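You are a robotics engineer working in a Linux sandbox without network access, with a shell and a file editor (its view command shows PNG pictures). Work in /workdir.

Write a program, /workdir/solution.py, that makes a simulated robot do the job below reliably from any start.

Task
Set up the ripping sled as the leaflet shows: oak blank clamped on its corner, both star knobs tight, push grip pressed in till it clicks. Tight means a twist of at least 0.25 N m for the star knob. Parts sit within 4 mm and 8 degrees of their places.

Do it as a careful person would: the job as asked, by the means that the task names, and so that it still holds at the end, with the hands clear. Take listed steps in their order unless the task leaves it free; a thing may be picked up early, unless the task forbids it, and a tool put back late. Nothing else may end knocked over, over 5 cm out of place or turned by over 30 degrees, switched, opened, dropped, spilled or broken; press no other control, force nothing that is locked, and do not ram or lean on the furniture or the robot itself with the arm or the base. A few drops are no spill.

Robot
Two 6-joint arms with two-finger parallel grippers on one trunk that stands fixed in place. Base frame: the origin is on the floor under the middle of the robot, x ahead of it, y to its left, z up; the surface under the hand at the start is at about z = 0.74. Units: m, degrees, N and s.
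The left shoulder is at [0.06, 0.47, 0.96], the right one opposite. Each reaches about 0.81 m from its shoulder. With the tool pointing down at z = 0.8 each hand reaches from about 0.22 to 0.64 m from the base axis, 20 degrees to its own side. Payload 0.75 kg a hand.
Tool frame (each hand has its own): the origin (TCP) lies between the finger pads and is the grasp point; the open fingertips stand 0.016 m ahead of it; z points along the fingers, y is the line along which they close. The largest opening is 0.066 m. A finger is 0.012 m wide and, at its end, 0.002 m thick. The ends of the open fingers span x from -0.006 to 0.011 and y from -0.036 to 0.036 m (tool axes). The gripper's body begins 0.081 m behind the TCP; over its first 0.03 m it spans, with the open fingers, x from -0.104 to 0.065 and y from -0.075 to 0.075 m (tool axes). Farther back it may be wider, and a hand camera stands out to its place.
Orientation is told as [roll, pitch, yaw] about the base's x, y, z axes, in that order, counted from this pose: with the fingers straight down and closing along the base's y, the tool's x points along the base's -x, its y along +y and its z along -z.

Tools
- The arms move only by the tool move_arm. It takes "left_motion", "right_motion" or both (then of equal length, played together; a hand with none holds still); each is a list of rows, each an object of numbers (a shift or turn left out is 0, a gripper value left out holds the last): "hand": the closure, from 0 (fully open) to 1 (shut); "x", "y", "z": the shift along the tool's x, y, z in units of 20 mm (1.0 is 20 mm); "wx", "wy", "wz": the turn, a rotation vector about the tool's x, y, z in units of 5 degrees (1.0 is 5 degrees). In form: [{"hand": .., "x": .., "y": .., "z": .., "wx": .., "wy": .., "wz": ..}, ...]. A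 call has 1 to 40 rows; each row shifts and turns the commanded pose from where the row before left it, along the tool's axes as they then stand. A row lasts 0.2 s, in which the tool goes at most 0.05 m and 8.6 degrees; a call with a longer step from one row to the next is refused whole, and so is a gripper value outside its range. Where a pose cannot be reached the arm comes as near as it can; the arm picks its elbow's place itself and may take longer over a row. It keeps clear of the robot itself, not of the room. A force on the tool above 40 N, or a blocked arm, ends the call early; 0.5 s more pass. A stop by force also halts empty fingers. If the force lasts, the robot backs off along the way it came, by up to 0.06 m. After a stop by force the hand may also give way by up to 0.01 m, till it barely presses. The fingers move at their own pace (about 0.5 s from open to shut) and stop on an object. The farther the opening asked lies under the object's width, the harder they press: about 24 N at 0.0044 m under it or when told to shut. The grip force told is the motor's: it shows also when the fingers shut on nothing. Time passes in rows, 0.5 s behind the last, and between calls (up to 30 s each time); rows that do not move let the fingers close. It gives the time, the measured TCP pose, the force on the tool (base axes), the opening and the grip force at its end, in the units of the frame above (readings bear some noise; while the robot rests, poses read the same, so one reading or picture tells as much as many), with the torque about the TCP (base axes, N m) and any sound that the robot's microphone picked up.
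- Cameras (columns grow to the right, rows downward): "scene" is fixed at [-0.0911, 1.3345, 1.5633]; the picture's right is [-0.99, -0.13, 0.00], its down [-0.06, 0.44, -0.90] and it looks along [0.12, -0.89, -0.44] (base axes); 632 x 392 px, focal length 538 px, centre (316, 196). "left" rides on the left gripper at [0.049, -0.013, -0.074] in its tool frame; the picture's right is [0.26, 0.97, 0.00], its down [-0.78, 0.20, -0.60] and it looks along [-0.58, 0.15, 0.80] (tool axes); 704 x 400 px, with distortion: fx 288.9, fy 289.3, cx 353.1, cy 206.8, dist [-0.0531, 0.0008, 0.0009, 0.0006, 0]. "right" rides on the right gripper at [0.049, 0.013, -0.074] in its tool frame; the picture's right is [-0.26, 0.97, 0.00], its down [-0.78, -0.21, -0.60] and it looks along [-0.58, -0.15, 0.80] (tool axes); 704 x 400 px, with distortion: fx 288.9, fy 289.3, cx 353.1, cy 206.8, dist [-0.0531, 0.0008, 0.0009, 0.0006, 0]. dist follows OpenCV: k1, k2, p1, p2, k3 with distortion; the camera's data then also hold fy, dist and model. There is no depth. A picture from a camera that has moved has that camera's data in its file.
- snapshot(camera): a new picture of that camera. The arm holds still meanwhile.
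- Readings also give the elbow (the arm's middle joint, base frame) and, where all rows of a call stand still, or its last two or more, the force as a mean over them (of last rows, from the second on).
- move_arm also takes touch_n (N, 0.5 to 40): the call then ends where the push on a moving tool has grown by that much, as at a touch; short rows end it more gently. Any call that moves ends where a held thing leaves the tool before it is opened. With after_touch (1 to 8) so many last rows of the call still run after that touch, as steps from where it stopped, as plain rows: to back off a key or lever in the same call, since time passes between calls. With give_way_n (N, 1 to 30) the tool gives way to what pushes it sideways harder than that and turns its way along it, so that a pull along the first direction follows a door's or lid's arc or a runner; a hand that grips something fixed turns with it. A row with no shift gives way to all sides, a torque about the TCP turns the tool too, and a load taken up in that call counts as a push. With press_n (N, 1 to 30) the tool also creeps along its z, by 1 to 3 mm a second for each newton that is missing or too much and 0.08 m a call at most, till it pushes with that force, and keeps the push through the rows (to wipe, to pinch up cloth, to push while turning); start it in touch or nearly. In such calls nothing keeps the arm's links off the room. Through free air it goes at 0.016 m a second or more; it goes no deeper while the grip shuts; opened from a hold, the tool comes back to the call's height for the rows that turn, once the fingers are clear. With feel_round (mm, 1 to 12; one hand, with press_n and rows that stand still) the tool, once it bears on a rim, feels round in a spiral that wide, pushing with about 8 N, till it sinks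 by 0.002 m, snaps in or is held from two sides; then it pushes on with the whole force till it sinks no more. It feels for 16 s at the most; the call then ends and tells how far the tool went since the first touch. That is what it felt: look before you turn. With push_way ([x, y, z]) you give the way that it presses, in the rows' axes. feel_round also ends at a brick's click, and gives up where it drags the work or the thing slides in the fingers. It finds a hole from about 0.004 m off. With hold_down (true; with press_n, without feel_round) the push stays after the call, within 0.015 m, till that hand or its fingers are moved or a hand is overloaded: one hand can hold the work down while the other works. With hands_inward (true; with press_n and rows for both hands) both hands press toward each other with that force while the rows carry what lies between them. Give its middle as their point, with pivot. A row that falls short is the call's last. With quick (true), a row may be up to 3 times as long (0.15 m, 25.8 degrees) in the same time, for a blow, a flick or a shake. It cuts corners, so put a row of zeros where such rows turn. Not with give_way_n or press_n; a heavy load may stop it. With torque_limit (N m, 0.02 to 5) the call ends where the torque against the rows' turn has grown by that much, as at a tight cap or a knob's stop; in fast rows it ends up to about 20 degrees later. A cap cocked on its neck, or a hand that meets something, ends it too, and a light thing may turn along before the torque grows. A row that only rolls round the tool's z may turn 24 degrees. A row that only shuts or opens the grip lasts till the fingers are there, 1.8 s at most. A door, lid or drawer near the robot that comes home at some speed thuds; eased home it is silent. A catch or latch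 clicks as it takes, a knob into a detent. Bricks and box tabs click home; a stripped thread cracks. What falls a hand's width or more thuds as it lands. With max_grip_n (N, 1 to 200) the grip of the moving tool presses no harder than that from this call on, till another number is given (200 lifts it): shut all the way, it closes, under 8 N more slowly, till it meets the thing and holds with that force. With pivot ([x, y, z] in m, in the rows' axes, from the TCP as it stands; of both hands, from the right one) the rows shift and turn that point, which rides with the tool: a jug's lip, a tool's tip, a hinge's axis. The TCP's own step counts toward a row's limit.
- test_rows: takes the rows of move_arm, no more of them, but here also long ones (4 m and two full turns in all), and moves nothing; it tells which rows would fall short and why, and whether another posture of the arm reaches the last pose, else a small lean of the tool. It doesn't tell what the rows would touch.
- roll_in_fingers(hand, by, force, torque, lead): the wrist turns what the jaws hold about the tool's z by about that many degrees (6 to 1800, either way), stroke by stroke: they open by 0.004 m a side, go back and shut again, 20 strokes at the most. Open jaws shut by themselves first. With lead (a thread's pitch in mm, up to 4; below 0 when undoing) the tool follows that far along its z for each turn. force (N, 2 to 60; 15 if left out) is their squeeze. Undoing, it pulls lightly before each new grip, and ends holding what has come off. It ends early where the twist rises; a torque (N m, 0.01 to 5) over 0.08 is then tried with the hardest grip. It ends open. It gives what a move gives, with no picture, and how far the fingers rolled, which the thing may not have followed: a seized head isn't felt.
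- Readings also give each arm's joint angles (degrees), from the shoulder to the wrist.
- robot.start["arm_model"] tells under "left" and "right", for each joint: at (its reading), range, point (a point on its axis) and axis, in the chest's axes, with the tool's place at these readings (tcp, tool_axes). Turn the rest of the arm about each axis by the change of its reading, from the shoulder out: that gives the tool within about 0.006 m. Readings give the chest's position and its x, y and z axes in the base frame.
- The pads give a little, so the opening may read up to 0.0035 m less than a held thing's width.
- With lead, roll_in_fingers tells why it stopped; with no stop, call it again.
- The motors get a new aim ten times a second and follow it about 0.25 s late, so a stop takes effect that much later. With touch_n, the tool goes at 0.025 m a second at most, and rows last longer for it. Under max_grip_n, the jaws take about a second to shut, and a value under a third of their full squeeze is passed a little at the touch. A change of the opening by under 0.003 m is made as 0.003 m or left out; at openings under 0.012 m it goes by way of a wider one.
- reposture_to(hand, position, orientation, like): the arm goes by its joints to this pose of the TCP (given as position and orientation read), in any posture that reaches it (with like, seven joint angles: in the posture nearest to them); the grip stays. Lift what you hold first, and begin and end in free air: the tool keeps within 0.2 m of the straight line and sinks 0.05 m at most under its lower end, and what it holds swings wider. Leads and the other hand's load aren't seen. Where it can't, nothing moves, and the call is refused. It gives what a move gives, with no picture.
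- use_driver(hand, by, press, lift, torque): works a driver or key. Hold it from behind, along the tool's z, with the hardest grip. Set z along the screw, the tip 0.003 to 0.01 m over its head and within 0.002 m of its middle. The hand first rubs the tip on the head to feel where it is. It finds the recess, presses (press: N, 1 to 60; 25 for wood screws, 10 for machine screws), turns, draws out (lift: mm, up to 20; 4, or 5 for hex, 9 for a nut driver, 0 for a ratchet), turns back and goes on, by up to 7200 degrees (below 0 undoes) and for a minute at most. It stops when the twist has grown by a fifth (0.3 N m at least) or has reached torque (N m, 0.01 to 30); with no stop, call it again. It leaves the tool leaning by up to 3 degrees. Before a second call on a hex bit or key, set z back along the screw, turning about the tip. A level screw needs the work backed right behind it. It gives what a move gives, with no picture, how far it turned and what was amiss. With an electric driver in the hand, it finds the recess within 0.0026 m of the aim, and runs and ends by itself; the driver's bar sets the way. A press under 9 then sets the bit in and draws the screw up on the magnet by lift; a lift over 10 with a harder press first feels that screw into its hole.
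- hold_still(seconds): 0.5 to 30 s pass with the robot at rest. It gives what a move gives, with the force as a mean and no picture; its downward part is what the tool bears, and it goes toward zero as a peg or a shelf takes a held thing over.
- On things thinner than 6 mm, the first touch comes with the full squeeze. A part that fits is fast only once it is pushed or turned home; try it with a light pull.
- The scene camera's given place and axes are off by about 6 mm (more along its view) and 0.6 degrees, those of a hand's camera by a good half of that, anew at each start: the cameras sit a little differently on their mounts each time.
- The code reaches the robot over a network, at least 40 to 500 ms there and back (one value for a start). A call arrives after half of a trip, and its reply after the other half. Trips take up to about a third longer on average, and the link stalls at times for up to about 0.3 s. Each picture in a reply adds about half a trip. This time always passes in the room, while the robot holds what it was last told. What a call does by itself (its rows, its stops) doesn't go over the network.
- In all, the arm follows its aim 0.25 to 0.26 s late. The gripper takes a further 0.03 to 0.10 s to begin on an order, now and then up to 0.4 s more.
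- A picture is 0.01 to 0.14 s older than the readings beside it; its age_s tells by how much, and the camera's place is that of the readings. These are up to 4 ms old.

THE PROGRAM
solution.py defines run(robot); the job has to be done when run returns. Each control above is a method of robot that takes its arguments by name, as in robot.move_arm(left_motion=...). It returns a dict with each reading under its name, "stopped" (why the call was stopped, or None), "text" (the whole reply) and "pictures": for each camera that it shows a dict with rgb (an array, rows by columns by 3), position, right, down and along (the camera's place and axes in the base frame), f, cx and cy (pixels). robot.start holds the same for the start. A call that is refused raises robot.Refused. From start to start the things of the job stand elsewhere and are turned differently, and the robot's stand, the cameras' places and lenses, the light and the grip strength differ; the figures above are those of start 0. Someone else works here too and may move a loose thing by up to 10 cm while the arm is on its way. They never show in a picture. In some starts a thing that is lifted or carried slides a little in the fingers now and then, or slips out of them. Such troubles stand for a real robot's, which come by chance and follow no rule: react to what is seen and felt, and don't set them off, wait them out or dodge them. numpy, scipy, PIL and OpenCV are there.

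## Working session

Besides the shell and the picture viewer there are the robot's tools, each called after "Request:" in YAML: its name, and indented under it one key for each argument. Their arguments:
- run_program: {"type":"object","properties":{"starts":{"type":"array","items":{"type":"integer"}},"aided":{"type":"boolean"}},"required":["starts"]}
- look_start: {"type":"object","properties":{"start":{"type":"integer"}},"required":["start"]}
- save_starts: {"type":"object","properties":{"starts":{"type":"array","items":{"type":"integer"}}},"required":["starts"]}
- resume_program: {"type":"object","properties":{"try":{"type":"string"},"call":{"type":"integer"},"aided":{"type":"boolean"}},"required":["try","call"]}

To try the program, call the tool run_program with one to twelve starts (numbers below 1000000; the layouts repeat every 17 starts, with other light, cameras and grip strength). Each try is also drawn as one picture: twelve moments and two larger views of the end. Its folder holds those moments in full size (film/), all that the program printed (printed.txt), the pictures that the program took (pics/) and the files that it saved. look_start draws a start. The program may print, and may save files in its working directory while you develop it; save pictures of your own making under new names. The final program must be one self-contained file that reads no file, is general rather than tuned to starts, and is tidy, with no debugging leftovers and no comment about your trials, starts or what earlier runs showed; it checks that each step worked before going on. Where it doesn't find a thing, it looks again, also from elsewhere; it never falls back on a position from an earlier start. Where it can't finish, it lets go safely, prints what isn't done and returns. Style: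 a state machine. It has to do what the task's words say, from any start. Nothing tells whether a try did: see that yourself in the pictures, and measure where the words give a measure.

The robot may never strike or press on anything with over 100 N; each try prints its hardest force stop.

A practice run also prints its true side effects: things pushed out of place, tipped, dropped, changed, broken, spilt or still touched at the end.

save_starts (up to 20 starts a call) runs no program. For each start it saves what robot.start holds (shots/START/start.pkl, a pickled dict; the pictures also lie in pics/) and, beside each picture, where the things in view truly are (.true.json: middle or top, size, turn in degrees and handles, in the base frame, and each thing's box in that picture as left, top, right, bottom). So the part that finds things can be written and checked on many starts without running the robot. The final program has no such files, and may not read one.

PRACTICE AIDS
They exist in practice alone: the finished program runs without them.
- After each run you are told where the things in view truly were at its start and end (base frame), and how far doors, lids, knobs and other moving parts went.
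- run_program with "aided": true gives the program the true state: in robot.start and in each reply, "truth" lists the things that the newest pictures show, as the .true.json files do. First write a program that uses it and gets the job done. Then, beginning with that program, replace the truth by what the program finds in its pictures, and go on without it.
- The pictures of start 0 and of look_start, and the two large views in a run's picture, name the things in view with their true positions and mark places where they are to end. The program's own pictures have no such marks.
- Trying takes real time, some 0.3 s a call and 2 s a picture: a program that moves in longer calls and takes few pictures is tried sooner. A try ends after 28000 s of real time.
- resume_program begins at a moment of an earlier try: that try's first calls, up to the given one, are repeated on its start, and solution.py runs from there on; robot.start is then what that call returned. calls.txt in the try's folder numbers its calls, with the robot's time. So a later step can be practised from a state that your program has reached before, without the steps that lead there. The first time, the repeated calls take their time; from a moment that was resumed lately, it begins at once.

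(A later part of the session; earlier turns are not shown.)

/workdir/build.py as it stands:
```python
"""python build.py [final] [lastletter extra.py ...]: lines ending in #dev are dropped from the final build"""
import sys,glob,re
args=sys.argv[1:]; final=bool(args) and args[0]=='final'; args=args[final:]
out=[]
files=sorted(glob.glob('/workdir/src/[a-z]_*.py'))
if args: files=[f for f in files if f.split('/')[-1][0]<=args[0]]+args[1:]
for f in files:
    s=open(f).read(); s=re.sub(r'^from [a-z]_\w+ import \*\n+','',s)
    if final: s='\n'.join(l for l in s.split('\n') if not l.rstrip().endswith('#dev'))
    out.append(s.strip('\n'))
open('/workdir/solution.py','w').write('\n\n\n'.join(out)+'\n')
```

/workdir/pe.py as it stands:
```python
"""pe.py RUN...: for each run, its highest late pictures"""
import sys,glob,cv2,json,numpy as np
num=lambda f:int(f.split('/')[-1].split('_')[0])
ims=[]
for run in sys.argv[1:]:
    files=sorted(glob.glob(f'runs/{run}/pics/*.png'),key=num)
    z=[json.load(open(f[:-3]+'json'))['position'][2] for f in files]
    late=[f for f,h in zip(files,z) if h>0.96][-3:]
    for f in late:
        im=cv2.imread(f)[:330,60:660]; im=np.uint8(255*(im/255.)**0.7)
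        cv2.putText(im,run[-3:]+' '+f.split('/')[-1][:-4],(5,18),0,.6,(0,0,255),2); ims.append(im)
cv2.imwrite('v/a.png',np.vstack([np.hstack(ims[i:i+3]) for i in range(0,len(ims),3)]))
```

```bash
cd /workdir && ls runs 2>/dev/null | tail -20; ls | head -100
```

```text
048_start193
048_start194
050_start190
050_start192
051_start192
052_start184
053_start184
054_start192
055_start195
055_start196
055_start197
055_start198
055_start199
055_start200
056_start201
056_start202
056_start203
056_start204
056_start205
056_start206
armfit.py
base.py
build.py
cal13.py
col.py
dev.py
dev_mod.py
e1.py
e2.py
e3.py
e4.py
e5.py
e6.py
e7.py
e8.py
e_beh.py
e_snug.py
e_snug2.py
e_str.py
ed.py
extra_w.txt
final_a.py
final_b.py
fingerfit.py
fitlib.py
jl.py
lay.py
lg.sh
lint.py
mkres.py
mont.py
off.py
off_patch.py
old_h_plan.py
old_src10
old_src11
old_src12
old_src13
old_src14
old_src15
old_src16
old_src17
old_src18
old_src19
old_src4
old_src5
old_src6
old_src7
old_src8
old_src9
partfit.py
pc.py
pe.py
pics
pl.py
pm.py
po.py
py
pz.py
runs
shots
show.py
sk.sh
sledfit.py
sledm.py
solution.py
src
start0
t1.py
t10.py
t11.py
t12.py
t13.py
t14.py
t15.py
t16.py
t17.py
t18.py
t19.py
t2.py
t20.py
t21.py
t22.py
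t23.py
t24.py
t25.py
t26.py
t27.py
t28.py
t29.py
t3.py
t30.py
t31.py
t31.sh
t32.py
t33.py
t34.py
t35.py
t36.py
```

```bash
cd /workdir && python build.py final && ./py lint.py; grep -nE "\bsay\(|LOG|#dev|shown\(|keep\(|tell_plan|traceback|open\(|pickle" solution.py; python -c "import solution"; wc -l solution.py; cp solution.py final_c.py; cp -r src old_src20; ./py pe.py 056_start201 056_start202 056_start203 056_start204 056_start205 056_start206
```

```text
unused []
unknown attrs ['BINS', 'CELL', 'FAR', 'LAYER', 'LIFT', 'MOST_REMOVALS', 'MOST_SEARCHES', 'MOST_STATES', 'MOST_STOPS', 'MOST_TROUBLES', 'SCATTER', 'X']
long lines []
2896 solution.py
```

View /workdir/v/a.png

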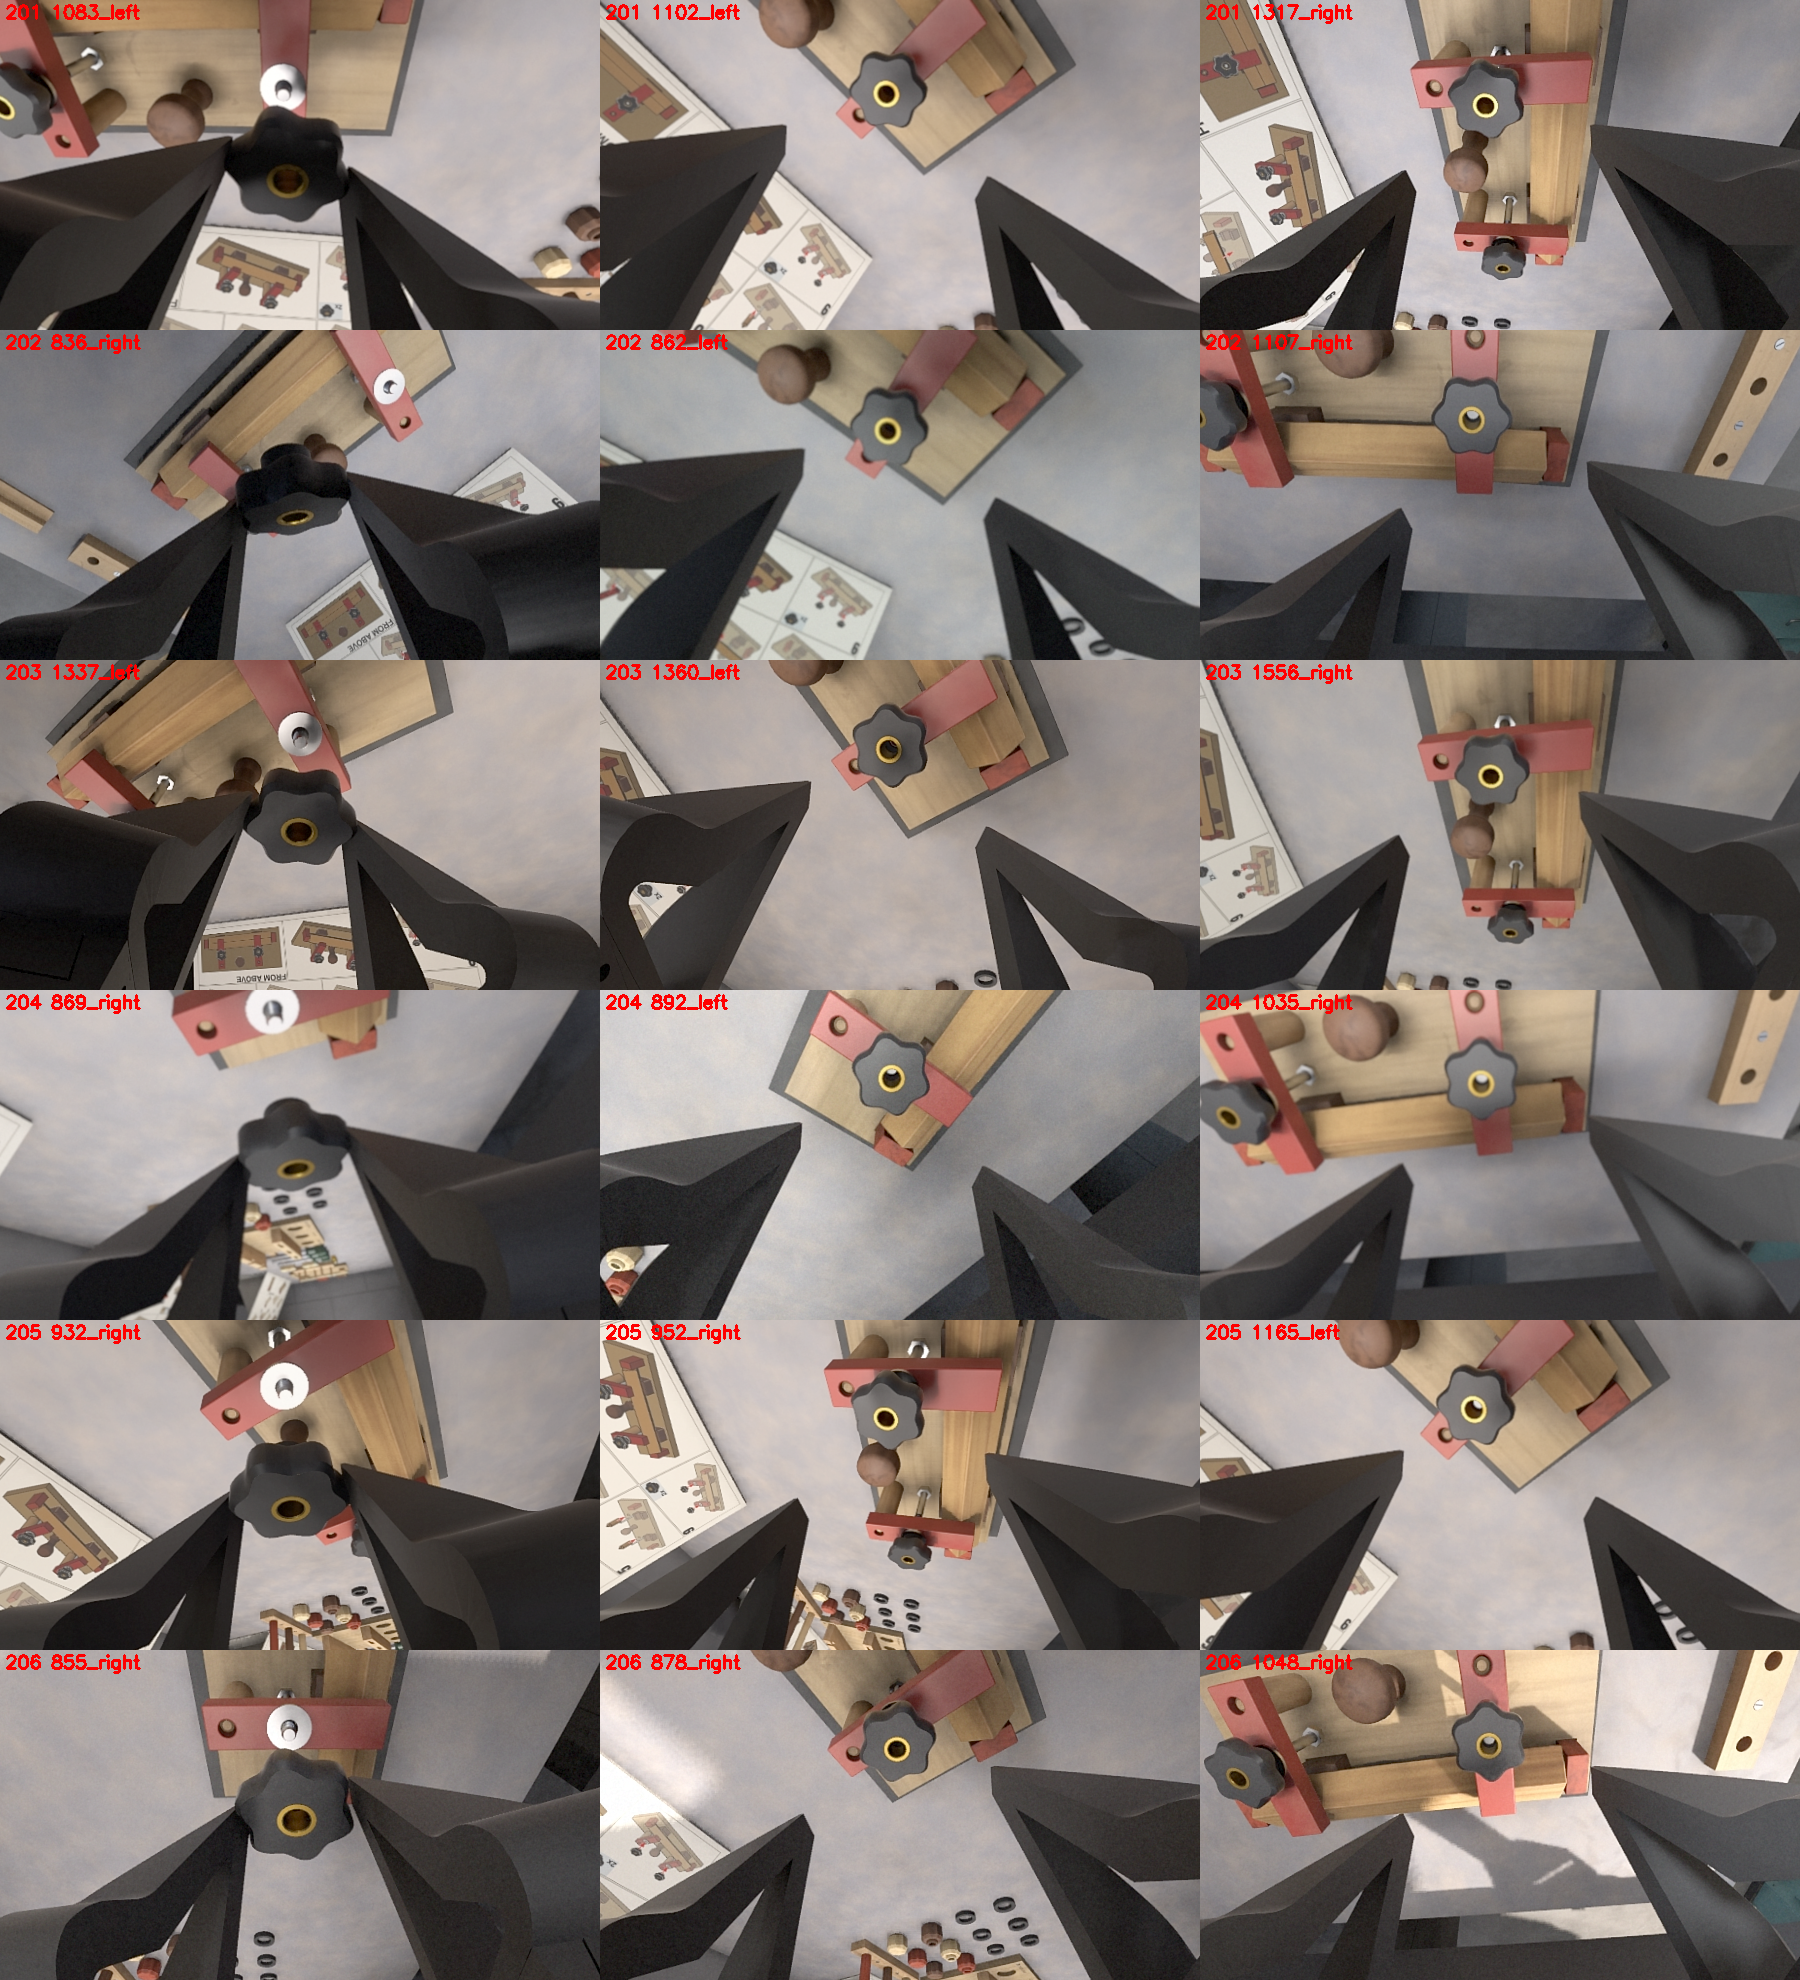

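Request:
run_program:
  starts: [207,208,209,210,211,212]

```text
start 207: the program ran to its end; ended at 3026 s after 1756 calls; force stops 0; side effects: sl base was pushed out of place; picture: runs/057_start207/film.png
truly, at the start (base frame, m): vee block middle [0.507, 0.344, 0.755], turned 71.0 degrees; end stop middle [0.383, 0.112, 0.766], turned -74.0 degrees; heel post middle [0.474, -0.408, 0.777], turned 2.0 degrees; clamp bar middle [0.531, 0.258, 0.748], turned -52.0 degrees; washer middle [0.382, -0.362, 0.753], turned -85.0 degrees; vee block middle [0.471, 0.131, 0.755], turned -92.0 degrees; end stop middle [0.417, 0.19, 0.766], turned 136.0 degrees; heel post middle [0.356, -0.137, 0.777], turned 100.0 degrees; clamp bar middle [0.656, 0.204, 0.748], turned -57.0 degrees; washer middle [0.434, -0.362, 0.753], turned -95.0 degrees; short oak blank middle [0.416, -0.169, 0.755], turned -84.0 degrees; star knob middle [0.571, -0.287, 0.751], turned -95.0 degrees; star knob middle [0.498, -0.303, 0.751], turned 48.0 degrees; push grip middle [0.713, -0.284, 0.755], turned -21.0 degrees; ripping sled middle [0.542, -0.075, 0.79], turned -90.0 degrees
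truly, at the end (base frame, m): vee block middle [0.476, 0.029, 0.768], turned -96.0 degrees; end stop middle [0.454, -0.167, 0.773], turned -97.0 degrees; heel post middle [0.551, 0.021, 0.785], turned -86.0 degrees; clamp bar middle [0.514, 0.025, 0.818], turned -96.0 degrees; washer middle [0.518, 0.024, 0.827], turned 122.0 degrees; vee block middle [0.461, -0.109, 0.768], turned 84.0 degrees; end stop middle [0.483, 0.088, 0.773], turned 83.0 degrees; heel post middle [0.535, -0.118, 0.785], turned 78.0 degrees; clamp bar middle [0.498, -0.114, 0.818], turned -97.0 degrees; washer middle [0.503, -0.114, 0.827], turned 94.0 degrees; short oak blank middle [0.469, -0.04, 0.79], turned 84.0 degrees; star knob middle [0.518, 0.025, 0.84], turned -173.0 degrees; star knob middle [0.502, -0.114, 0.84], turned 173.0 degrees; push grip middle [0.538, -0.047, 0.787], turned -139.0 degrees; rubber ring middle [0.588, 0.4, 0.744], turned -90.0 degrees; rubber ring middle [0.588, 0.332, 0.744], turned -90.0 degrees
Not done: star knob (the star knob doesn't get tight)

start 208: the program ran to its end; ended at 2103 s after 1139 calls; force stops 0; side effects: none; picture: runs/057_start208/film.png
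truly, at the start (base frame, m): vee block middle [0.32, 0.198, 0.755], turned -120.0 degrees; end stop middle [0.707, 0.245, 0.766], turned 21.0 degrees; heel post middle [0.637, -0.006, 0.777], turned 116.0 degrees; clamp bar middle [0.412, 0.313, 0.748], turned 14.0 degrees; washer middle [0.319, -0.261, 0.753], turned -84.0 degrees; vee block middle [0.511, 0.252, 0.755], turned 51.0 degrees; end stop middle [0.327, 0.335, 0.766], turned 13.0 degrees; heel post middle [0.516, -0.174, 0.777], turned 18.0 degrees; clamp bar middle [0.629, 0.363, 0.748], turned -97.0 degrees; washer middle [0.377, -0.258, 0.753], turned -88.0 degrees; short oak blank middle [0.31, 0.004, 0.755], turned 82.0 degrees; star knob middle [0.605, -0.172, 0.751], turned -137.0 degrees; star knob middle [0.625, 0.077, 0.751], turned -82.0 degrees; push grip middle [0.389, -0.188, 0.755], turned -110.0 degrees; rubber ring middle [0.538, 0.432, 0.744], turned -90.0 degrees; rubber ring middle [0.538, 0.5, 0.744], turned -90.0 degrees
truly, at the end (base frame, m): vee block middle [0.449, 0.101, 0.768], turned 92.0 degrees; end stop middle [0.455, -0.098, 0.773], turned 92.0 degrees; heel post middle [0.526, 0.102, 0.785], turned 163.0 degrees; clamp bar middle [0.487, 0.102, 0.818], turned -89.0 degrees; end stop middle [0.448, 0.16, 0.773], turned 91.0 degrees; heel post middle [0.529, -0.037, 0.785], turned -115.0 degrees; clamp bar middle [0.491, -0.038, 0.818], turned -89.0 degrees; washer middle [0.491, 0.101, 0.827], turned 152.0 degrees; short oak blank middle [0.452, 0.032, 0.79], turned -88.0 degrees; star knob middle [0.496, -0.038, 0.84], turned -162.0 degrees; star knob middle [0.492, 0.102, 0.84], turned 160.0 degrees; push grip middle [0.522, 0.033, 0.787], turned -173.0 degrees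; rubber ring middle [0.538, 0.432, 0.744], turned -90.0 degrees; rubber ring middle [0.538, 0.5, 0.744], turned -90.0 degrees; rubber ring middle [0.538, 0.568, 0.744], turned -90.0 degrees; rubber ring middle [0.602, 0.432, 0.744], turned -90.0 degrees
The sled is set up.

start 209: the program ran to its end; ended at 2174 s after 1185 calls; force stops 0; side effects: none; picture: runs/057_start209/film.png
truly, at the start (base frame, m): vee block middle [0.42, 0.288, 0.755], turned -92.0 degrees; end stop middle [0.63, 0.143, 0.766], turned 128.0 degrees; heel post middle [0.643, -0.132, 0.777], turned -36.0 degrees; clamp bar middle [0.535, 0.123, 0.748], turned 67.0 degrees; washer middle [0.322, -0.36, 0.753], turned -90.0 degrees; vee block middle [0.319, 0.221, 0.755], turned -49.0 degrees; end stop middle [0.414, 0.217, 0.766], turned -13.0 degrees; heel post middle [0.394, -0.277, 0.777], turned 38.0 degrees; clamp bar middle [0.632, 0.224, 0.748], turned -93.0 degrees; washer middle [0.37, -0.358, 0.753], turned -94.0 degrees; short oak blank middle [0.318, -0.071, 0.755], turned -96.0 degrees; star knob middle [0.322, -0.29, 0.751], turned 118.0 degrees; star knob middle [0.573, -0.28, 0.751], turned 8.0 degrees; push grip middle [0.631, 0.004, 0.755], turned 16.0 degrees; ripping sled middle [0.492, -0.075, 0.79], turned -90.0 degrees; rubber ring middle [0.538, 0.332, 0.744], turned -90.0 degrees
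truly, at the end (base frame, m): vee block middle [0.46, -0.009, 0.768], turned 89.0 degrees; end stop middle [0.457, -0.207, 0.773], turned -91.0 degrees; heel post middle [0.536, -0.01, 0.785], turned -81.0 degrees; clamp bar middle [0.496, -0.15, 0.818], turned -89.0 degrees; washer middle [0.502, -0.01, 0.827], turned 125.0 degrees; vee block middle [0.459, -0.149, 0.768], turned 89.0 degrees; end stop middle [0.462, 0.051, 0.773], turned 89.0 degrees; heel post middle [0.534, -0.15, 0.785], turned 98.0 degrees; clamp bar middle [0.498, -0.01, 0.818], turned -90.0 degrees; washer middle [0.5, -0.15, 0.827], turned 103.0 degrees; short oak blank middle [0.46, -0.078, 0.79], turned -91.0 degrees; star knob middle [0.5, -0.149, 0.84], turned 15.0 degrees; star knob middle [0.503, -0.009, 0.84], turned 43.0 degrees; push grip middle [0.529, -0.08, 0.787], turned 142.0 degrees; rubber ring middle [0.538, 0.468, 0.744], turned -90.0 degrees; rubber ring middle [0.538, 0.4, 0.744], turned -90.0 degrees
The sled is set up.

start 210: the program ran to its end; ended at 2178 s after 1290 calls; force stops 0; side effects: none; picture: runs/057_start210/film.png
truly, at the start (base frame, m): vee block middle [0.378, 0.324, 0.755], turned -131.0 degrees; end stop middle [0.394, 0.247, 0.766], turned 39.0 degrees; heel post middle [0.351, -0.091, 0.777], turned 126.0 degrees; clamp bar middle [0.499, 0.379, 0.748], turned 43.0 degrees; washer middle [0.329, -0.159, 0.753], turned -88.0 degrees; vee block middle [0.399, 0.474, 0.755], turned 52.0 degrees; end stop middle [0.691, 0.221, 0.766], turned -140.0 degrees; heel post middle [0.625, -0.156, 0.777], turned 156.0 degrees; clamp bar middle [0.606, 0.103, 0.748], turned -14.0 degrees; washer middle [0.374, -0.16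, 0.753], turned -90.0 degrees; short oak blank middle [0.334, 0.091, 0.755], turned 111.0 degrees; star knob middle [0.418, -0.077, 0.751], turned -86.0 degrees; star knob middle [0.619, -0.078, 0.751], turned 4.0 degrees; push grip middle [0.463, -0.205, 0.76], turned -44.0 degrees; ripping sled middle [0.492, 0.125, 0.79], turned -90.0 degrees; rubber ring middle [0.538, 0.532, 0.744], turned -90.0 degrees
truly, at the end (base frame, m): end stop middle [0.465, 0.24, 0.773], turned 92.0 degrees; heel post middle [0.543, 0.184, 0.785], turned -157.0 degrees; clamp bar middle [0.505, 0.183, 0.818], turned -87.0 degrees; vee block middle [0.467, 0.181, 0.768], turned -88.0 degrees; heel post middle [0.549, 0.045, 0.785], turned -81.0 degrees; clamp bar middle [0.511, 0.043, 0.818], turned -87.0 degrees; short oak blank middle [0.47, 0.11, 0.79], turned 92.0 degrees; star knob middle [0.509, 0.183, 0.84], turned -169.0 degrees; star knob middle [0.515, 0.043, 0.84], turned 9.0 degrees; push grip middle [0.54, 0.115, 0.787], turned 173.0 degrees; rubber ring middle [0.538, 0.532, 0.744], turned -90.0 degrees; rubber ring middle [0.602, 0.532, 0.744], turned -90.0 degrees
The sled is set up.

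start 211: the program ran to its end; ended at 4308 s after 2476 calls; force stops 0; side effects: none; picture: runs/057_start211/film.png
truly, at the start (base frame, m): vee block middle [0.563, 0.169, 0.755], turned 105.0 degrees; end stop middle [0.489, 0.151, 0.766], turned 89.0 degrees; heel post middle [0.68, -0.137, 0.777], turned 50.0 degrees; clamp bar middle [0.632, 0.201, 0.748], turned 11.0 degrees; washer middle [0.322, -0.31, 0.753], turned -90.0 degrees; vee block middle [0.365, 0.269, 0.755], turned 70.0 degrees; end stop middle [0.427, 0.177, 0.766], turned -26.0 degrees; heel post middle [0.623, -0.026, 0.777], turned 104.0 degrees; clamp bar middle [0.539, 0.277, 0.748], turned 128.0 degrees; washer middle [0.374, -0.308, 0.753], turned -93.0 degrees; short oak blank middle [0.332, 0.059, 0.755], turned -73.0 degrees; star knob middle [0.595, -0.245, 0.751], turned -164.0 degrees; star knob middle [0.357, -0.23, 0.751], turned -121.0 degrees; push grip middle [0.661, -0.333, 0.755], turned -36.0 degrees; ripping sled middle [0.492, -0.025, 0.79], turned -90.0 degrees; rubber ring middle [0.538, 0.382, 0.744], turned -90.0 degrees
truly, at the end (base frame, m): vee block middle [0.46, 0.05, 0.768], turned 90.0 degrees; end stop middle [0.461, 0.108, 0.773], turned 90.0 degrees; heel post middle [0.536, -0.091, 0.785], turned 20.0 degrees; clamp bar middle [0.497, -0.091, 0.818], turned -91.0 degrees; vee block middle [0.46, -0.09, 0.768], turned 90.0 degrees; end stop middle [0.459, -0.15, 0.773], turned 89.0 degrees; heel post middle [0.537, 0.048, 0.785], turned 143.0 degrees; clamp bar middle [0.498, 0.05, 0.818], turned -91.0 degrees; washer middle [0.676, -0.212, 0.751], turned -20.0 degrees; short oak blank middle [0.46, -0.019, 0.79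], turned -90.0 degrees; star knob middle [0.595, -0.245, 0.751], turned -164.0 degrees; star knob middle [0.357, -0.23, 0.751], turned -121.0 degrees; push grip middle [0.53, -0.021, 0.787], turned 172.0 degrees; rubber ring middle [0.538, 0.45, 0.744], turned -90.0 degrees; rubber ring middle [0.538, 0.518, 0.744], turned -90.0 degrees; rubber ring middle [0.538, 0.382, 0.744], turned -90.0 degrees
Not done: washer, star knob, star knob (the washer isn't to be found)

start 212: the program ran to its end; ended at 1741 s after 1083 calls; force stops 0; side effects: none; picture: runs/057_start212/film.png
truly, at the start (base frame, m): vee block middle [0.434, 0.411, 0.755], turned 19.0 degrees; end stop middle [0.367, 0.327, 0.766], turned 134.0 degrees; heel post middle [0.601, -0.192, 0.777], turned 114.0 degrees; clamp bar middle [0.649, 0.124, 0.748], turned 146.0 degrees; washer middle [0.322, -0.26, 0.753], turned -90.0 degrees; vee block middle [0.311, 0.269, 0.755], turned 109.0 degrees; end stop middle [0.57, 0.364, 0.766], turned 124.0 degrees; heel post middle [0.658, -0.217, 0.777], turned 37.0 degrees; clamp bar middle [0.545, 0.269, 0.748], turned 176.0 degrees; washer middle [0.381, -0.261, 0.753], turned -94.0 degrees; short oak blank middle [0.327, 0.04, 0.755], turned -98.0 degrees; star knob middle [0.376, -0.179, 0.751], turned 146.0 degrees; star knob middle [0.327, -0.315, 0.751], turned -1.0 degrees; push grip middle [0.496, -0.306, 0.759], turned -80.0 degrees; ripping sled middle [0.492, 0.025, 0.79], turned -90.0 degrees
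truly, at the end (base frame, m): vee block middle [0.456, -0.049, 0.768], turned -91.0 degrees; end stop middle [0.458, 0.15, 0.773], turned -90.0 degrees; heel post middle [0.532, -0.05, 0.785], turned 37.0 degrees; clamp bar middle [0.494, -0.05, 0.818], turned -91.0 degrees; vee block middle [0.458, 0.091, 0.768], turned 89.0 degrees; end stop middle [0.456, -0.108, 0.773], turned 90.0 degrees; heel post middle [0.533, 0.091, 0.785], turned 126.0 degrees; clamp bar middle [0.496, 0.091, 0.818], turned -91.0 degrees; washer middle [0.499, 0.09, 0.827], turned -40.0 degrees; short oak blank middle [0.457, 0.022, 0.79], turned 89.0 degrees; star knob middle [0.5, 0.091, 0.84], turned 84.0 degrees; star knob middle [0.498, -0.049, 0.84], turned -76.0 degrees; push grip middle [0.527, 0.021, 0.787], turned -175.0 degrees; rubber ring middle [0.538, 0.432, 0.744], turned -90.0 degrees; rubber ring middle [0.538, 0.5, 0.744], turned -90.0 degrees; rubber ring middle [0.538, 0.568, 0.744], turned -90.0 degrees
The sled is set up.
```

```bash
cd /workdir && ls runs/057_start207 && cat runs/057_start207/printed.txt | tail -5 && tail -n 330 runs/057_start207/calls.txt | cut -c1-200 | head -120
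```

```text
calls.txt
film
film.png
pics
printed.txt
solution.py
Not done: star knob (the star knob doesn't get tight)
1427 2463.3 s move_arm
1428 2464.7 s move_arm
1429 2465.8 s move_arm
1430 2467.3 s move_arm
1431 2469.2 s move_arm
1432 2473.1 s move_arm
1433 2474.0 s reposture_to
1434 2475.6 s move_arm
1435 2477.9 s move_arm
1436 2479.0 s reposture_to
1437 2482.2 s move_arm
1438 2482.4 s snapshot
1439 2485.0 s move_arm
1440 2485.2 s snapshot
1441 2488.7 s move_arm
1442 2490.0 s move_arm
1443 2491.7 s move_arm
1444 2492.0 s snapshot
1445 2493.3 s move_arm
1446 2494.6 s move_arm
1447 2495.8 s move_arm
1448 2497.3 s move_arm
1449 2499.0 s move_arm
1450 2503.9 s move_arm
1451 2504.9 s reposture_to
1452 2506.4 s move_arm
1453 2509.8 s move_arm
1454 2510.0 s snapshot
1455 2511.3 s move_arm
1456 2512.6 s move_arm
1457 2513.8 s move_arm
1458 2514.9 s move_arm
1459 2516.4 s move_arm
1460 2518.0 s move_arm
1461 2521.3 s move_arm
1462 2522.2 s reposture_to
1463 2523.8 s move_arm
1464 2527.1 s move_arm
1465 2527.5 s snapshot
1466 2528.8 s move_arm
1467 2529.9 s move_arm
1468 2531.1 s move_arm
1469 2533.1 s move_arm
1470 2534.8 s move_arm
1471 2538.2 s move_arm
1472 2539.1 s reposture_to
1473 2540.7 s move_arm
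1474 2544.0 s move_arm
1475 2544.2 s snapshot
1476 2545.6 s move_arm
1477 2546.7 s move_arm
1478 2547.8 s move_arm
1479 2548.9 s move_arm
1480 2550.4 s move_arm
1481 2552.2 s move_arm
1482 2555.5 s move_arm
1483 2556.4 s reposture_to
1484 2558.0 s move_arm
1485 2561.3 s move_arm
1486 2561.6 s snapshot
1487 2562.9 s move_arm
1488 2564.0 s move_arm
1489 2565.1 s move_arm
1490 2566.6 s move_arm
1491 2568.2 s move_arm
1492 2571.7 s move_arm
1493 2572.6 s reposture_to
1494 2574.2 s move_arm
1495 2577.5 s move_arm
1496 2577.7 s snapshot
1497 2579.1 s move_arm
1498 2580.3 s move_arm
1499 2581.4 s move_arm
1500 2582.6 s move_arm
1501 2584.1 s move_arm
1502 2585.8 s move_arm
1503 2589.3 s move_arm
1504 2590.2 s reposture_to
1505 2591.8 s move_arm
1506 2595.1 s move_arm
1507 2595.3 s snapshot
1508 2596.6 s move_arm
1509 2597.9 s move_arm
1510 2599.5 s move_arm
1511 2601.2 s move_arm
1512 2605.7 s move_arm
1513 2606.7 s reposture_to
1514 2608.3 s move_arm
1515 2611.4 s move_arm
1516 2611.7 s snapshot
1517 2612.9 s move_arm
1518 2614.5 s move_arm
1519 2616.2 s move_arm
1520 2619.6 s move_arm
1521 2620.6 s reposture_to
1522 2622.1 s move_arm
1523 2625.4 s move_arm
1524 2625.7 s snapshot
1525 2627.0 s move_arm
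1526 2628.1 s move_arm
1527 2629.8 s move_arm
1528 2631.5 s move_arm
1529 2635.5 s move_arm
1530 2636.4 s reposture_to
1531 2637.9 s move_arm
1532 2641.1 s move_arm
1533 2641.3 s snapshot
1534 2642.7 s move_arm
1535 2643.8 s move_arm
1536 2644.9 s move_arm
1537 2646.4 s move_arm
1538 2648.2 s move_arm
1539 2652.7 s move_arm
1540 2653.7 s reposture_to
1541 2655.0 s move_arm
1542 2658.1 s move_arm
1543 2658.4 s snapshot
1544 2659.7 s move_arm
1545 2660.8 s move_arm
1546 2662.3 s move_arm
```

View /workdir/runs/057_start207/film.png

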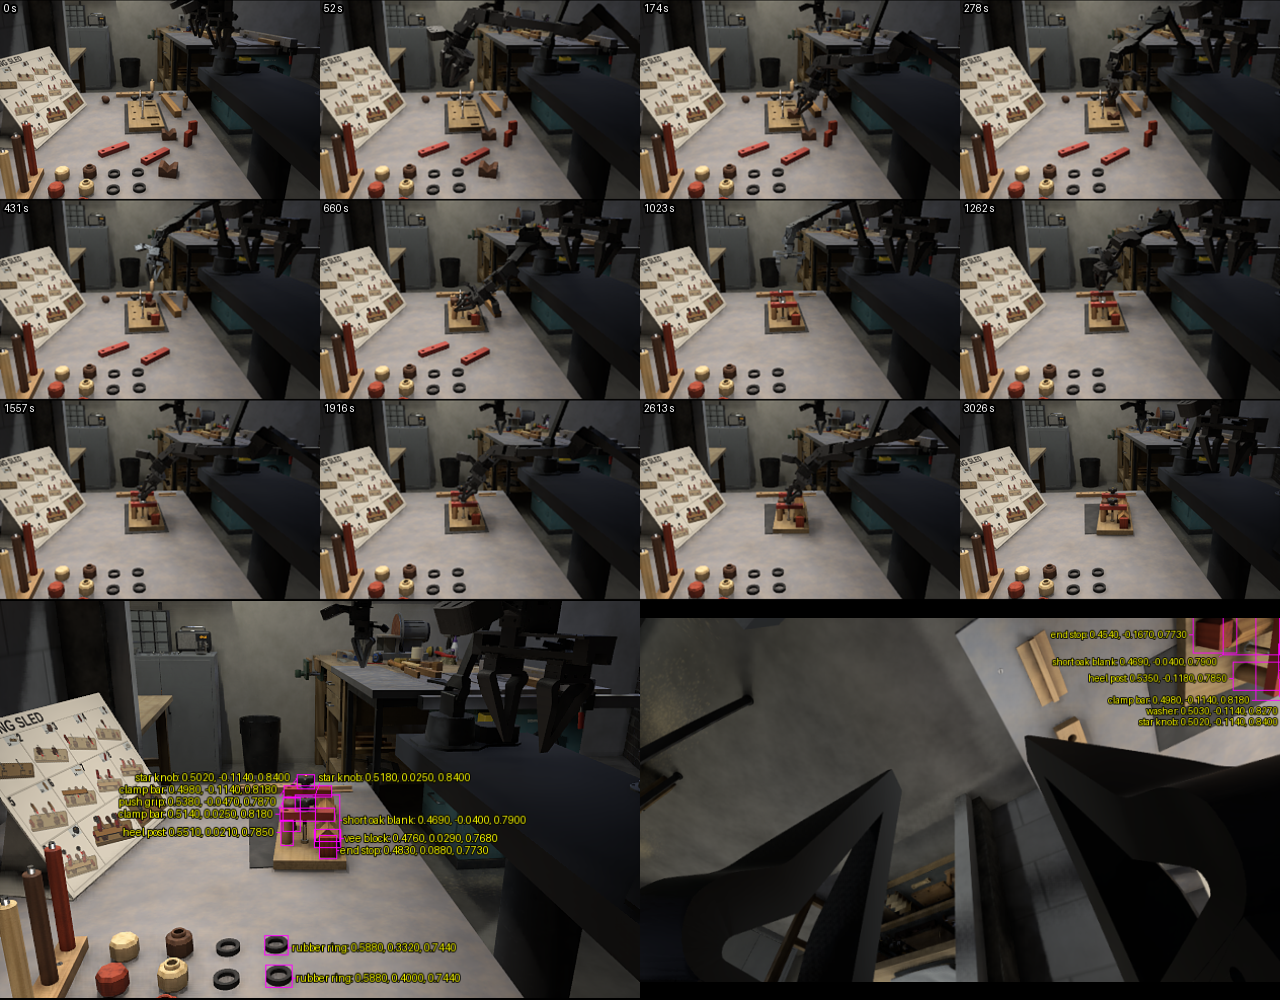

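```bash
cd /workdir && cat src/l_job.py
```

```text
from k_hands import *


# ---------------------------------------------------------------- the job

def pair(kind, x, y, z, depth, **more):
    return [Seat(kind, x, side * y, z, depth, **more) for side in (1, -1)]


def leaflet():
    """The leaflet's steps in their order, each with its seats."""
    return [pair(VEE, -32, 70, -8, 8), pair(STOP, -32, 129, -14, 14), [Seat(GRIP, 38, 0, -12.8, 13)],
            pair(POST, 44, 70, -13, 13), [Seat(BLANK, -32, 0, 29, 30, roll=45)], pair(BAR, 10, 70, 50, 26),
            pair(WASHER, 10, 70, 66, 10, ease=5.5), pair(KNOB, 10, 70, 67.5, 8.5, ease=7.3, sweep=4)]


# Where to aim beside a seat's middle, try after try, in millimetres.
ROSETTE = mm((0, 0), (0, 0), (0, 1.3), (0, -1.3), (1.3, 0), (-1.3, 0))


class Job:
    """The state machine. Each state is a method that gives the next one."""

    MOST_TROUBLES = 10
    MOST_SEARCHES = 3
    MOST_STOPS = 12
    MOST_STATES = 900

    def __init__(self, robot):
        self.rig, self.steps = Hands(robot), leaflet()
        self.foreman = Foreman(self.rig, self.steps)
        self.plan, self.seat, self.seated, self.trouble, self.lost = Plan(), None, None, None, None
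        self.troubles = self.doubts = self.tries = self.searches = 0

    def run(self, state):
        for _ in range(self.MOST_STATES):
            say(state.__name__.upper(), "t", round(LOG.get("clock", 0)))  #dev
            keep(self, state)  #dev
            try:
                state = state()
            except (Trouble, ValueError) as trouble:
                say("TROUBLE", trouble, "" if isinstance(trouble, Trouble) else "CRASH" + traceback.format_exc())  #dev
                self.trouble, self.troubles = trouble, self.troubles + 1
                state = self.recover if self.troubles <= self.MOST_TROUBLES else None
            if state is None:
                break
        self.finish()

    def open_seats(self):
        return next(filter(None, ([seat for seat in step if not seat.done] for step in self.steps)), [])

    def survey(self):
        """Finds the sled, sets the arms by it, and finds the parts and what else stands on the table."""
        sights = self.rig.calibrate()
        self.rig.take_stock(sights)
        self.rig.fill_gaps(sights)
        return self.choose

    def choose(self):
        """Settles what is to be done next."""
        seats, foreman = self.open_seats(), self.foreman
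        if not seats:
            return None
        self.seat, self.tries = next((seat for seat in seats if seat.thing), seats[0]), 0
        if self.seat.thing:
            return self.click if self.seat.kind is GRIP else self.tighten if self.seat.tight else self.screw
        if max(foreman.stops.values(), default=0) > self.MOST_STOPS:
            self.trouble = f"no hand gets the {self.seat.kind.name} to its seat"
            return None
        if self.searches >= self.MOST_SEARCHES:
            return None
        if not self.rig.missing and not foreman.loose(self.seat.kind):
            self.rig.missing.append(Thing(self.seat.kind, self.rig.sled.pose))
        if self.rig.missing:
            return self.seek
        self.plan = foreman.next_move(seats)
        if self.plan is None:
            self.plan = Plan()
            raise Lost(foreman.loose(self.seat.kind)[0])
        tell_plan(self.plan)  #dev
        return self.fetch

    def seek(self):
        """Looks for a part that is missing; one that isn't needed yet is looked for again when its turn comes."""
        thing = self.rig.missing[0]
        if not self.rig.seek(thing.kind, thing.middle, self.searches) and thing.kind is self.seat.kind:
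            self.searches += 1
            raise Trouble(f"the {thing.kind.name} isn't to be found")
        self.rig.missing.remove(thing)
        return self.choose

    def fetch(self):
        """Takes the part up."""
        plan = self.plan
        self.foreman.shunned.append(plan.thing.pose @ plan.hold.grasp)
        if self.rig.take(plan.thing, plan.hold, self.doubts > 1):
            self.doubts = 0
            return self.carry
        self.foreman.shunned.pop()
        self.doubts += 1
        return self.choose

    def carry(self):
        """Brings the part over its goal; plans anew if it has slid in the fingers or the sled has moved."""
        rig, plan = self.rig, self.plan
        thing, hold, sled = plan.thing, plan.hold, rig.sled.pose
        self.foreman.vacate(thing)
        over = shift(z=plan.seat.depth if plan.seat else 0)
        sight = rig.hover(thing, hold, over @ plan.target)
        if plan.seat and thing.kind is not BLANK and rig.fix(sight, 21) is None:
            rig.regain(hold.arm)
            rig.hover(thing, hold, over @ rig.sled.pose @ inv(sled) @ plan.target)
        if plan.seat:
            plan.target = rig.sled.pose @ inv(sled) @ plan.target
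        slid = gap(hold.shut, inv(thing.local))
        # A washer that has missed its stud may have tipped in the fingers; the table sets it level again.
        tipped = thing.kind is WASHER and plan.seat and self.tries and not thing.seen
        if tipped or norm(slid[3:]) > 7 * DEG or norm(slid[:3]) > 5 * MM or norm(gap(sled, rig.sled.pose)[:2]) > 8 * MM:
            hold.grasp = hold.shut = inv(thing.local)
            hold.cost = 0.0
            planner, seats = self.foreman.planner(thing), self.foreman.seats(thing.kind)
            other = planner.way([hold], plan.seat) if plan.seat and not tipped else planner.indirect([hold], seats[0])
            if other.hold:
                self.plan = other
                tell_plan(self.plan)  #dev
                return self.carry
        return self.insert if plan.seat else self.set_down

    def set_down(self):
        """Puts the part on the table, to be taken anew."""
        self.foreman.stops[self.plan.thing.kind] += 1
        self.rig.set_down(self.plan.thing, self.plan.hold, self.plan.target)
        return self.choose

    def insert(self):
        """Puts the part into its seat and lets go of it."""
        rig, plan = self.rig, self.plan
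        thing, hold, self.seat = plan.thing, plan.hold, plan.seat
        self.seated, aside = inv(rig.sled.pose) @ plan.target, ROSETTE[self.tries % len(ROSETTE)]
        self.tries, rig.link.clicked = self.tries + 1, False
        put_in = rig.start_thread if thing.kind is KNOB else rig.insert
        if not put_in(thing, hold, plan.seat, self.seated, aside) and not (thing.kind is GRIP and rig.link.clicked):
            plan.seat.misses += 1
            if self.tries > len(ROSETTE):
                raise Trouble(f"the {thing.kind.name} doesn't go in")
            hold.arm.sync()
            hold.arm.glide(shift(z=plan.seat.depth + 0.01 + (plan.target - thing.pose)[2, 3]) @ hold.arm.pose(), 0.006)
            plan.target = rig.sled.pose @ self.seated
            return self.carry
        thing.place(thing.pose, rig.gauge)
        rig.withdraw(hold)
        if thing.kind is KNOB:
            self.seat.thing = thing
            return self.screw
        return self.check

    def check(self):
        """Looks whether the part sits in its seat; if it doesn't, it counts as loose again."""
        rig, plan = self.rig, self.plan
        clicked = plan.thing.kind is GRIP and rig.link.clicked
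        if not rig.is_seated(plan.hold.arm, plan.thing, self.seated) and not clicked:
            raise Trouble(f"the {plan.thing.kind.name} isn't in its seat")
        self.seat.thing = plan.thing
        return self.click if plan.thing.kind is GRIP and not clicked else self.tick

    def tick(self):
        """Ticks the seat off."""
        say("DONE", self.seat.kind.name)  #dev
        self.seat.done, self.foreman.shunned, self.foreman.stops = True, [], collections.Counter()
        self.troubles = self.searches = 0
        return self.choose

    def click(self):
        """Presses the push grip in till it clicks."""
        if not self.rig.push_home(self.seat.thing, self.seat):
            raise Trouble("the push grip hasn't clicked")
        return self.tick

    def take_knob(self):
        """Takes hold of the knob on its stud for a stroke; gives the hold, the stroke's angle and the knob's axis."""
        rig, seat = self.rig, self.seat
        if seat.stroke is None:
            seat.stroke = self.foreman.planner(seat.thing).stroke(seat, self.foreman.shunned)
            say("STROKE", seat.stroke[0].arm.side, seat.stroke[1] / DEG, float(seat.stroke[0].cost), "tilt", math.degrees(math.acos(-seat.stroke[0].grasp[2, 2])))  #dev
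        hold, angle = seat.stroke
        return hold, angle, rig.regrip(seat.thing, hold, shift(z=max(seat.height, 0)) @ seat.pose)

    def screw(self):
        """Gives the knob one stroke."""
        rig, seat = self.rig, self.seat
        hold, angle, point = self.take_knob()
        hold.arm.bear(2, point)
        went = rig.orbit(hold.arm, point, angle, 0.02, 2, **({"torque_limit": 0.2} if seat.height < 0.7 * PITCH else {}))
        seat.turned += went
        say("   turned", seat.turned / DEG)  #dev
        rig.release(hold)
        if seat.height < -seat.ease:
            raise Trouble("the star knob doesn't get tight")
        return self.tighten if went < angle - 4 * DEG else self.screw

    def tighten(self):
        """Turns the knob on till it is tight. The other knob, if that was tight before, is then tried once more."""
        rig, seat = self.rig, self.seat
        hold, _, point = self.take_knob()
        went, twist = rig.tighten(hold.arm, point)
        seat.turned += went
        say("   TWIST", twist, "after", went / DEG, "in all", seat.turned / DEG)  #dev
        rig.release(hold)
        if twist < 1.6 * TIGHT:
            return self.screw
        if twist < 2 * TIGHT and not seat.snug:
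            seat.snug = True
            return self.tighten
        rig.leave()
        if seat.height > 3 * MM:
            raise Trouble("the star knob binds before it is down")
        for twin in self.steps[-1]:
            twin.done = twin.done and seat.tight
        seat.tight = True
        return self.tick

    def recover(self):
        """Gets the hands free after a trouble."""
        rig = self.rig
        if len(rig.things) < 2:
            return self.survey
        self.lost = self.trouble.thing if isinstance(self.trouble, Lost) else None
        if self.seat and self.seat.stroke:
            self.foreman.shunned.append(rig.sled.pose @ self.seat.pose @ self.seat.stroke[0].grasp)
            self.seat.stroke = None
        for arm in rig.arms:
            arm.sync()
            load, pinching = rig.load(arm), arm.hand > 0.9 and arm.width > 4 * MM
            if load and pinching and load is not self.lost:
                return self.put_aside
            if pinching:
                arm.grip(min(arm.width + 12 * MM, OPEN))
            self.lost = load or self.lost
        rig.leave()
        return self.write_off if self.lost else self.choose

    def put_aside(self):
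        """Plans to set down the part that a hand still holds after a trouble."""
        thing, hold = self.plan.thing, self.plan.hold
        self.rig.bare[footprints([Thing(thing.kind, self.plan.target)], self.rig.table, 0.01)] = False
        self.rig.lift(thing, hold, 0.03)
        hold.grasp, hold.shut, hold.cost = inv(thing.local), inv(thing.local), 0.0
        plan = self.foreman.planner(thing).indirect([hold], self.foreman.seats(thing.kind)[0])
        self.plan, self.tries = plan if plan.hold else self.plan, 0
        return self.carry

    def write_off(self):
        """Deals with a part that isn't where it was: one that fell right over its seat may have dropped into it."""
        rig, plan, lost = self.rig, self.plan, self.lost
        if lost.carrier in rig.arms and plan.seat and norm((lost.pose - plan.target)[:2, 3]) < 0.02:
            lost.place(lost.pose)
            self.seat, self.seated = plan.seat, inv(rig.sled.pose) @ plan.target
            return self.check
        if not any(seat.thing is lost and seat.turned > 4 * math.pi for seat in self.steps[-1]):
            self.foreman.vacate(lost)
            rig.miss(lost)
        return self.choose

    def finish(self):
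        """Lets go of all, takes the hands away, and tells what isn't done."""
        rig = self.rig
        try:
            for arm in rig.arms:
                if rig.load(arm):
                    rig.lower(rig.load(arm), shift(z=rig.table), 0)
                    rig.load(arm).place(rig.load(arm).pose)
                if arm.hand > 0.9:
                    arm.grip(min(arm.width + 12 * MM, OPEN))
            rig.leave()
            for arm in rig.arms:
                rig.park(arm)
        except Trouble as trouble:
            print("The hands couldn't be taken away:", trouble)
        undone = [seat.kind.name for step in self.steps for seat in step if not seat.done]
        print(f"Not done: {', '.join(undone)} ({self.trouble})" if undone else "The sled is set up.")


def run(robot):
    return debug(robot)  #dev
    job = Job(robot)
    job.run(job.survey)
```

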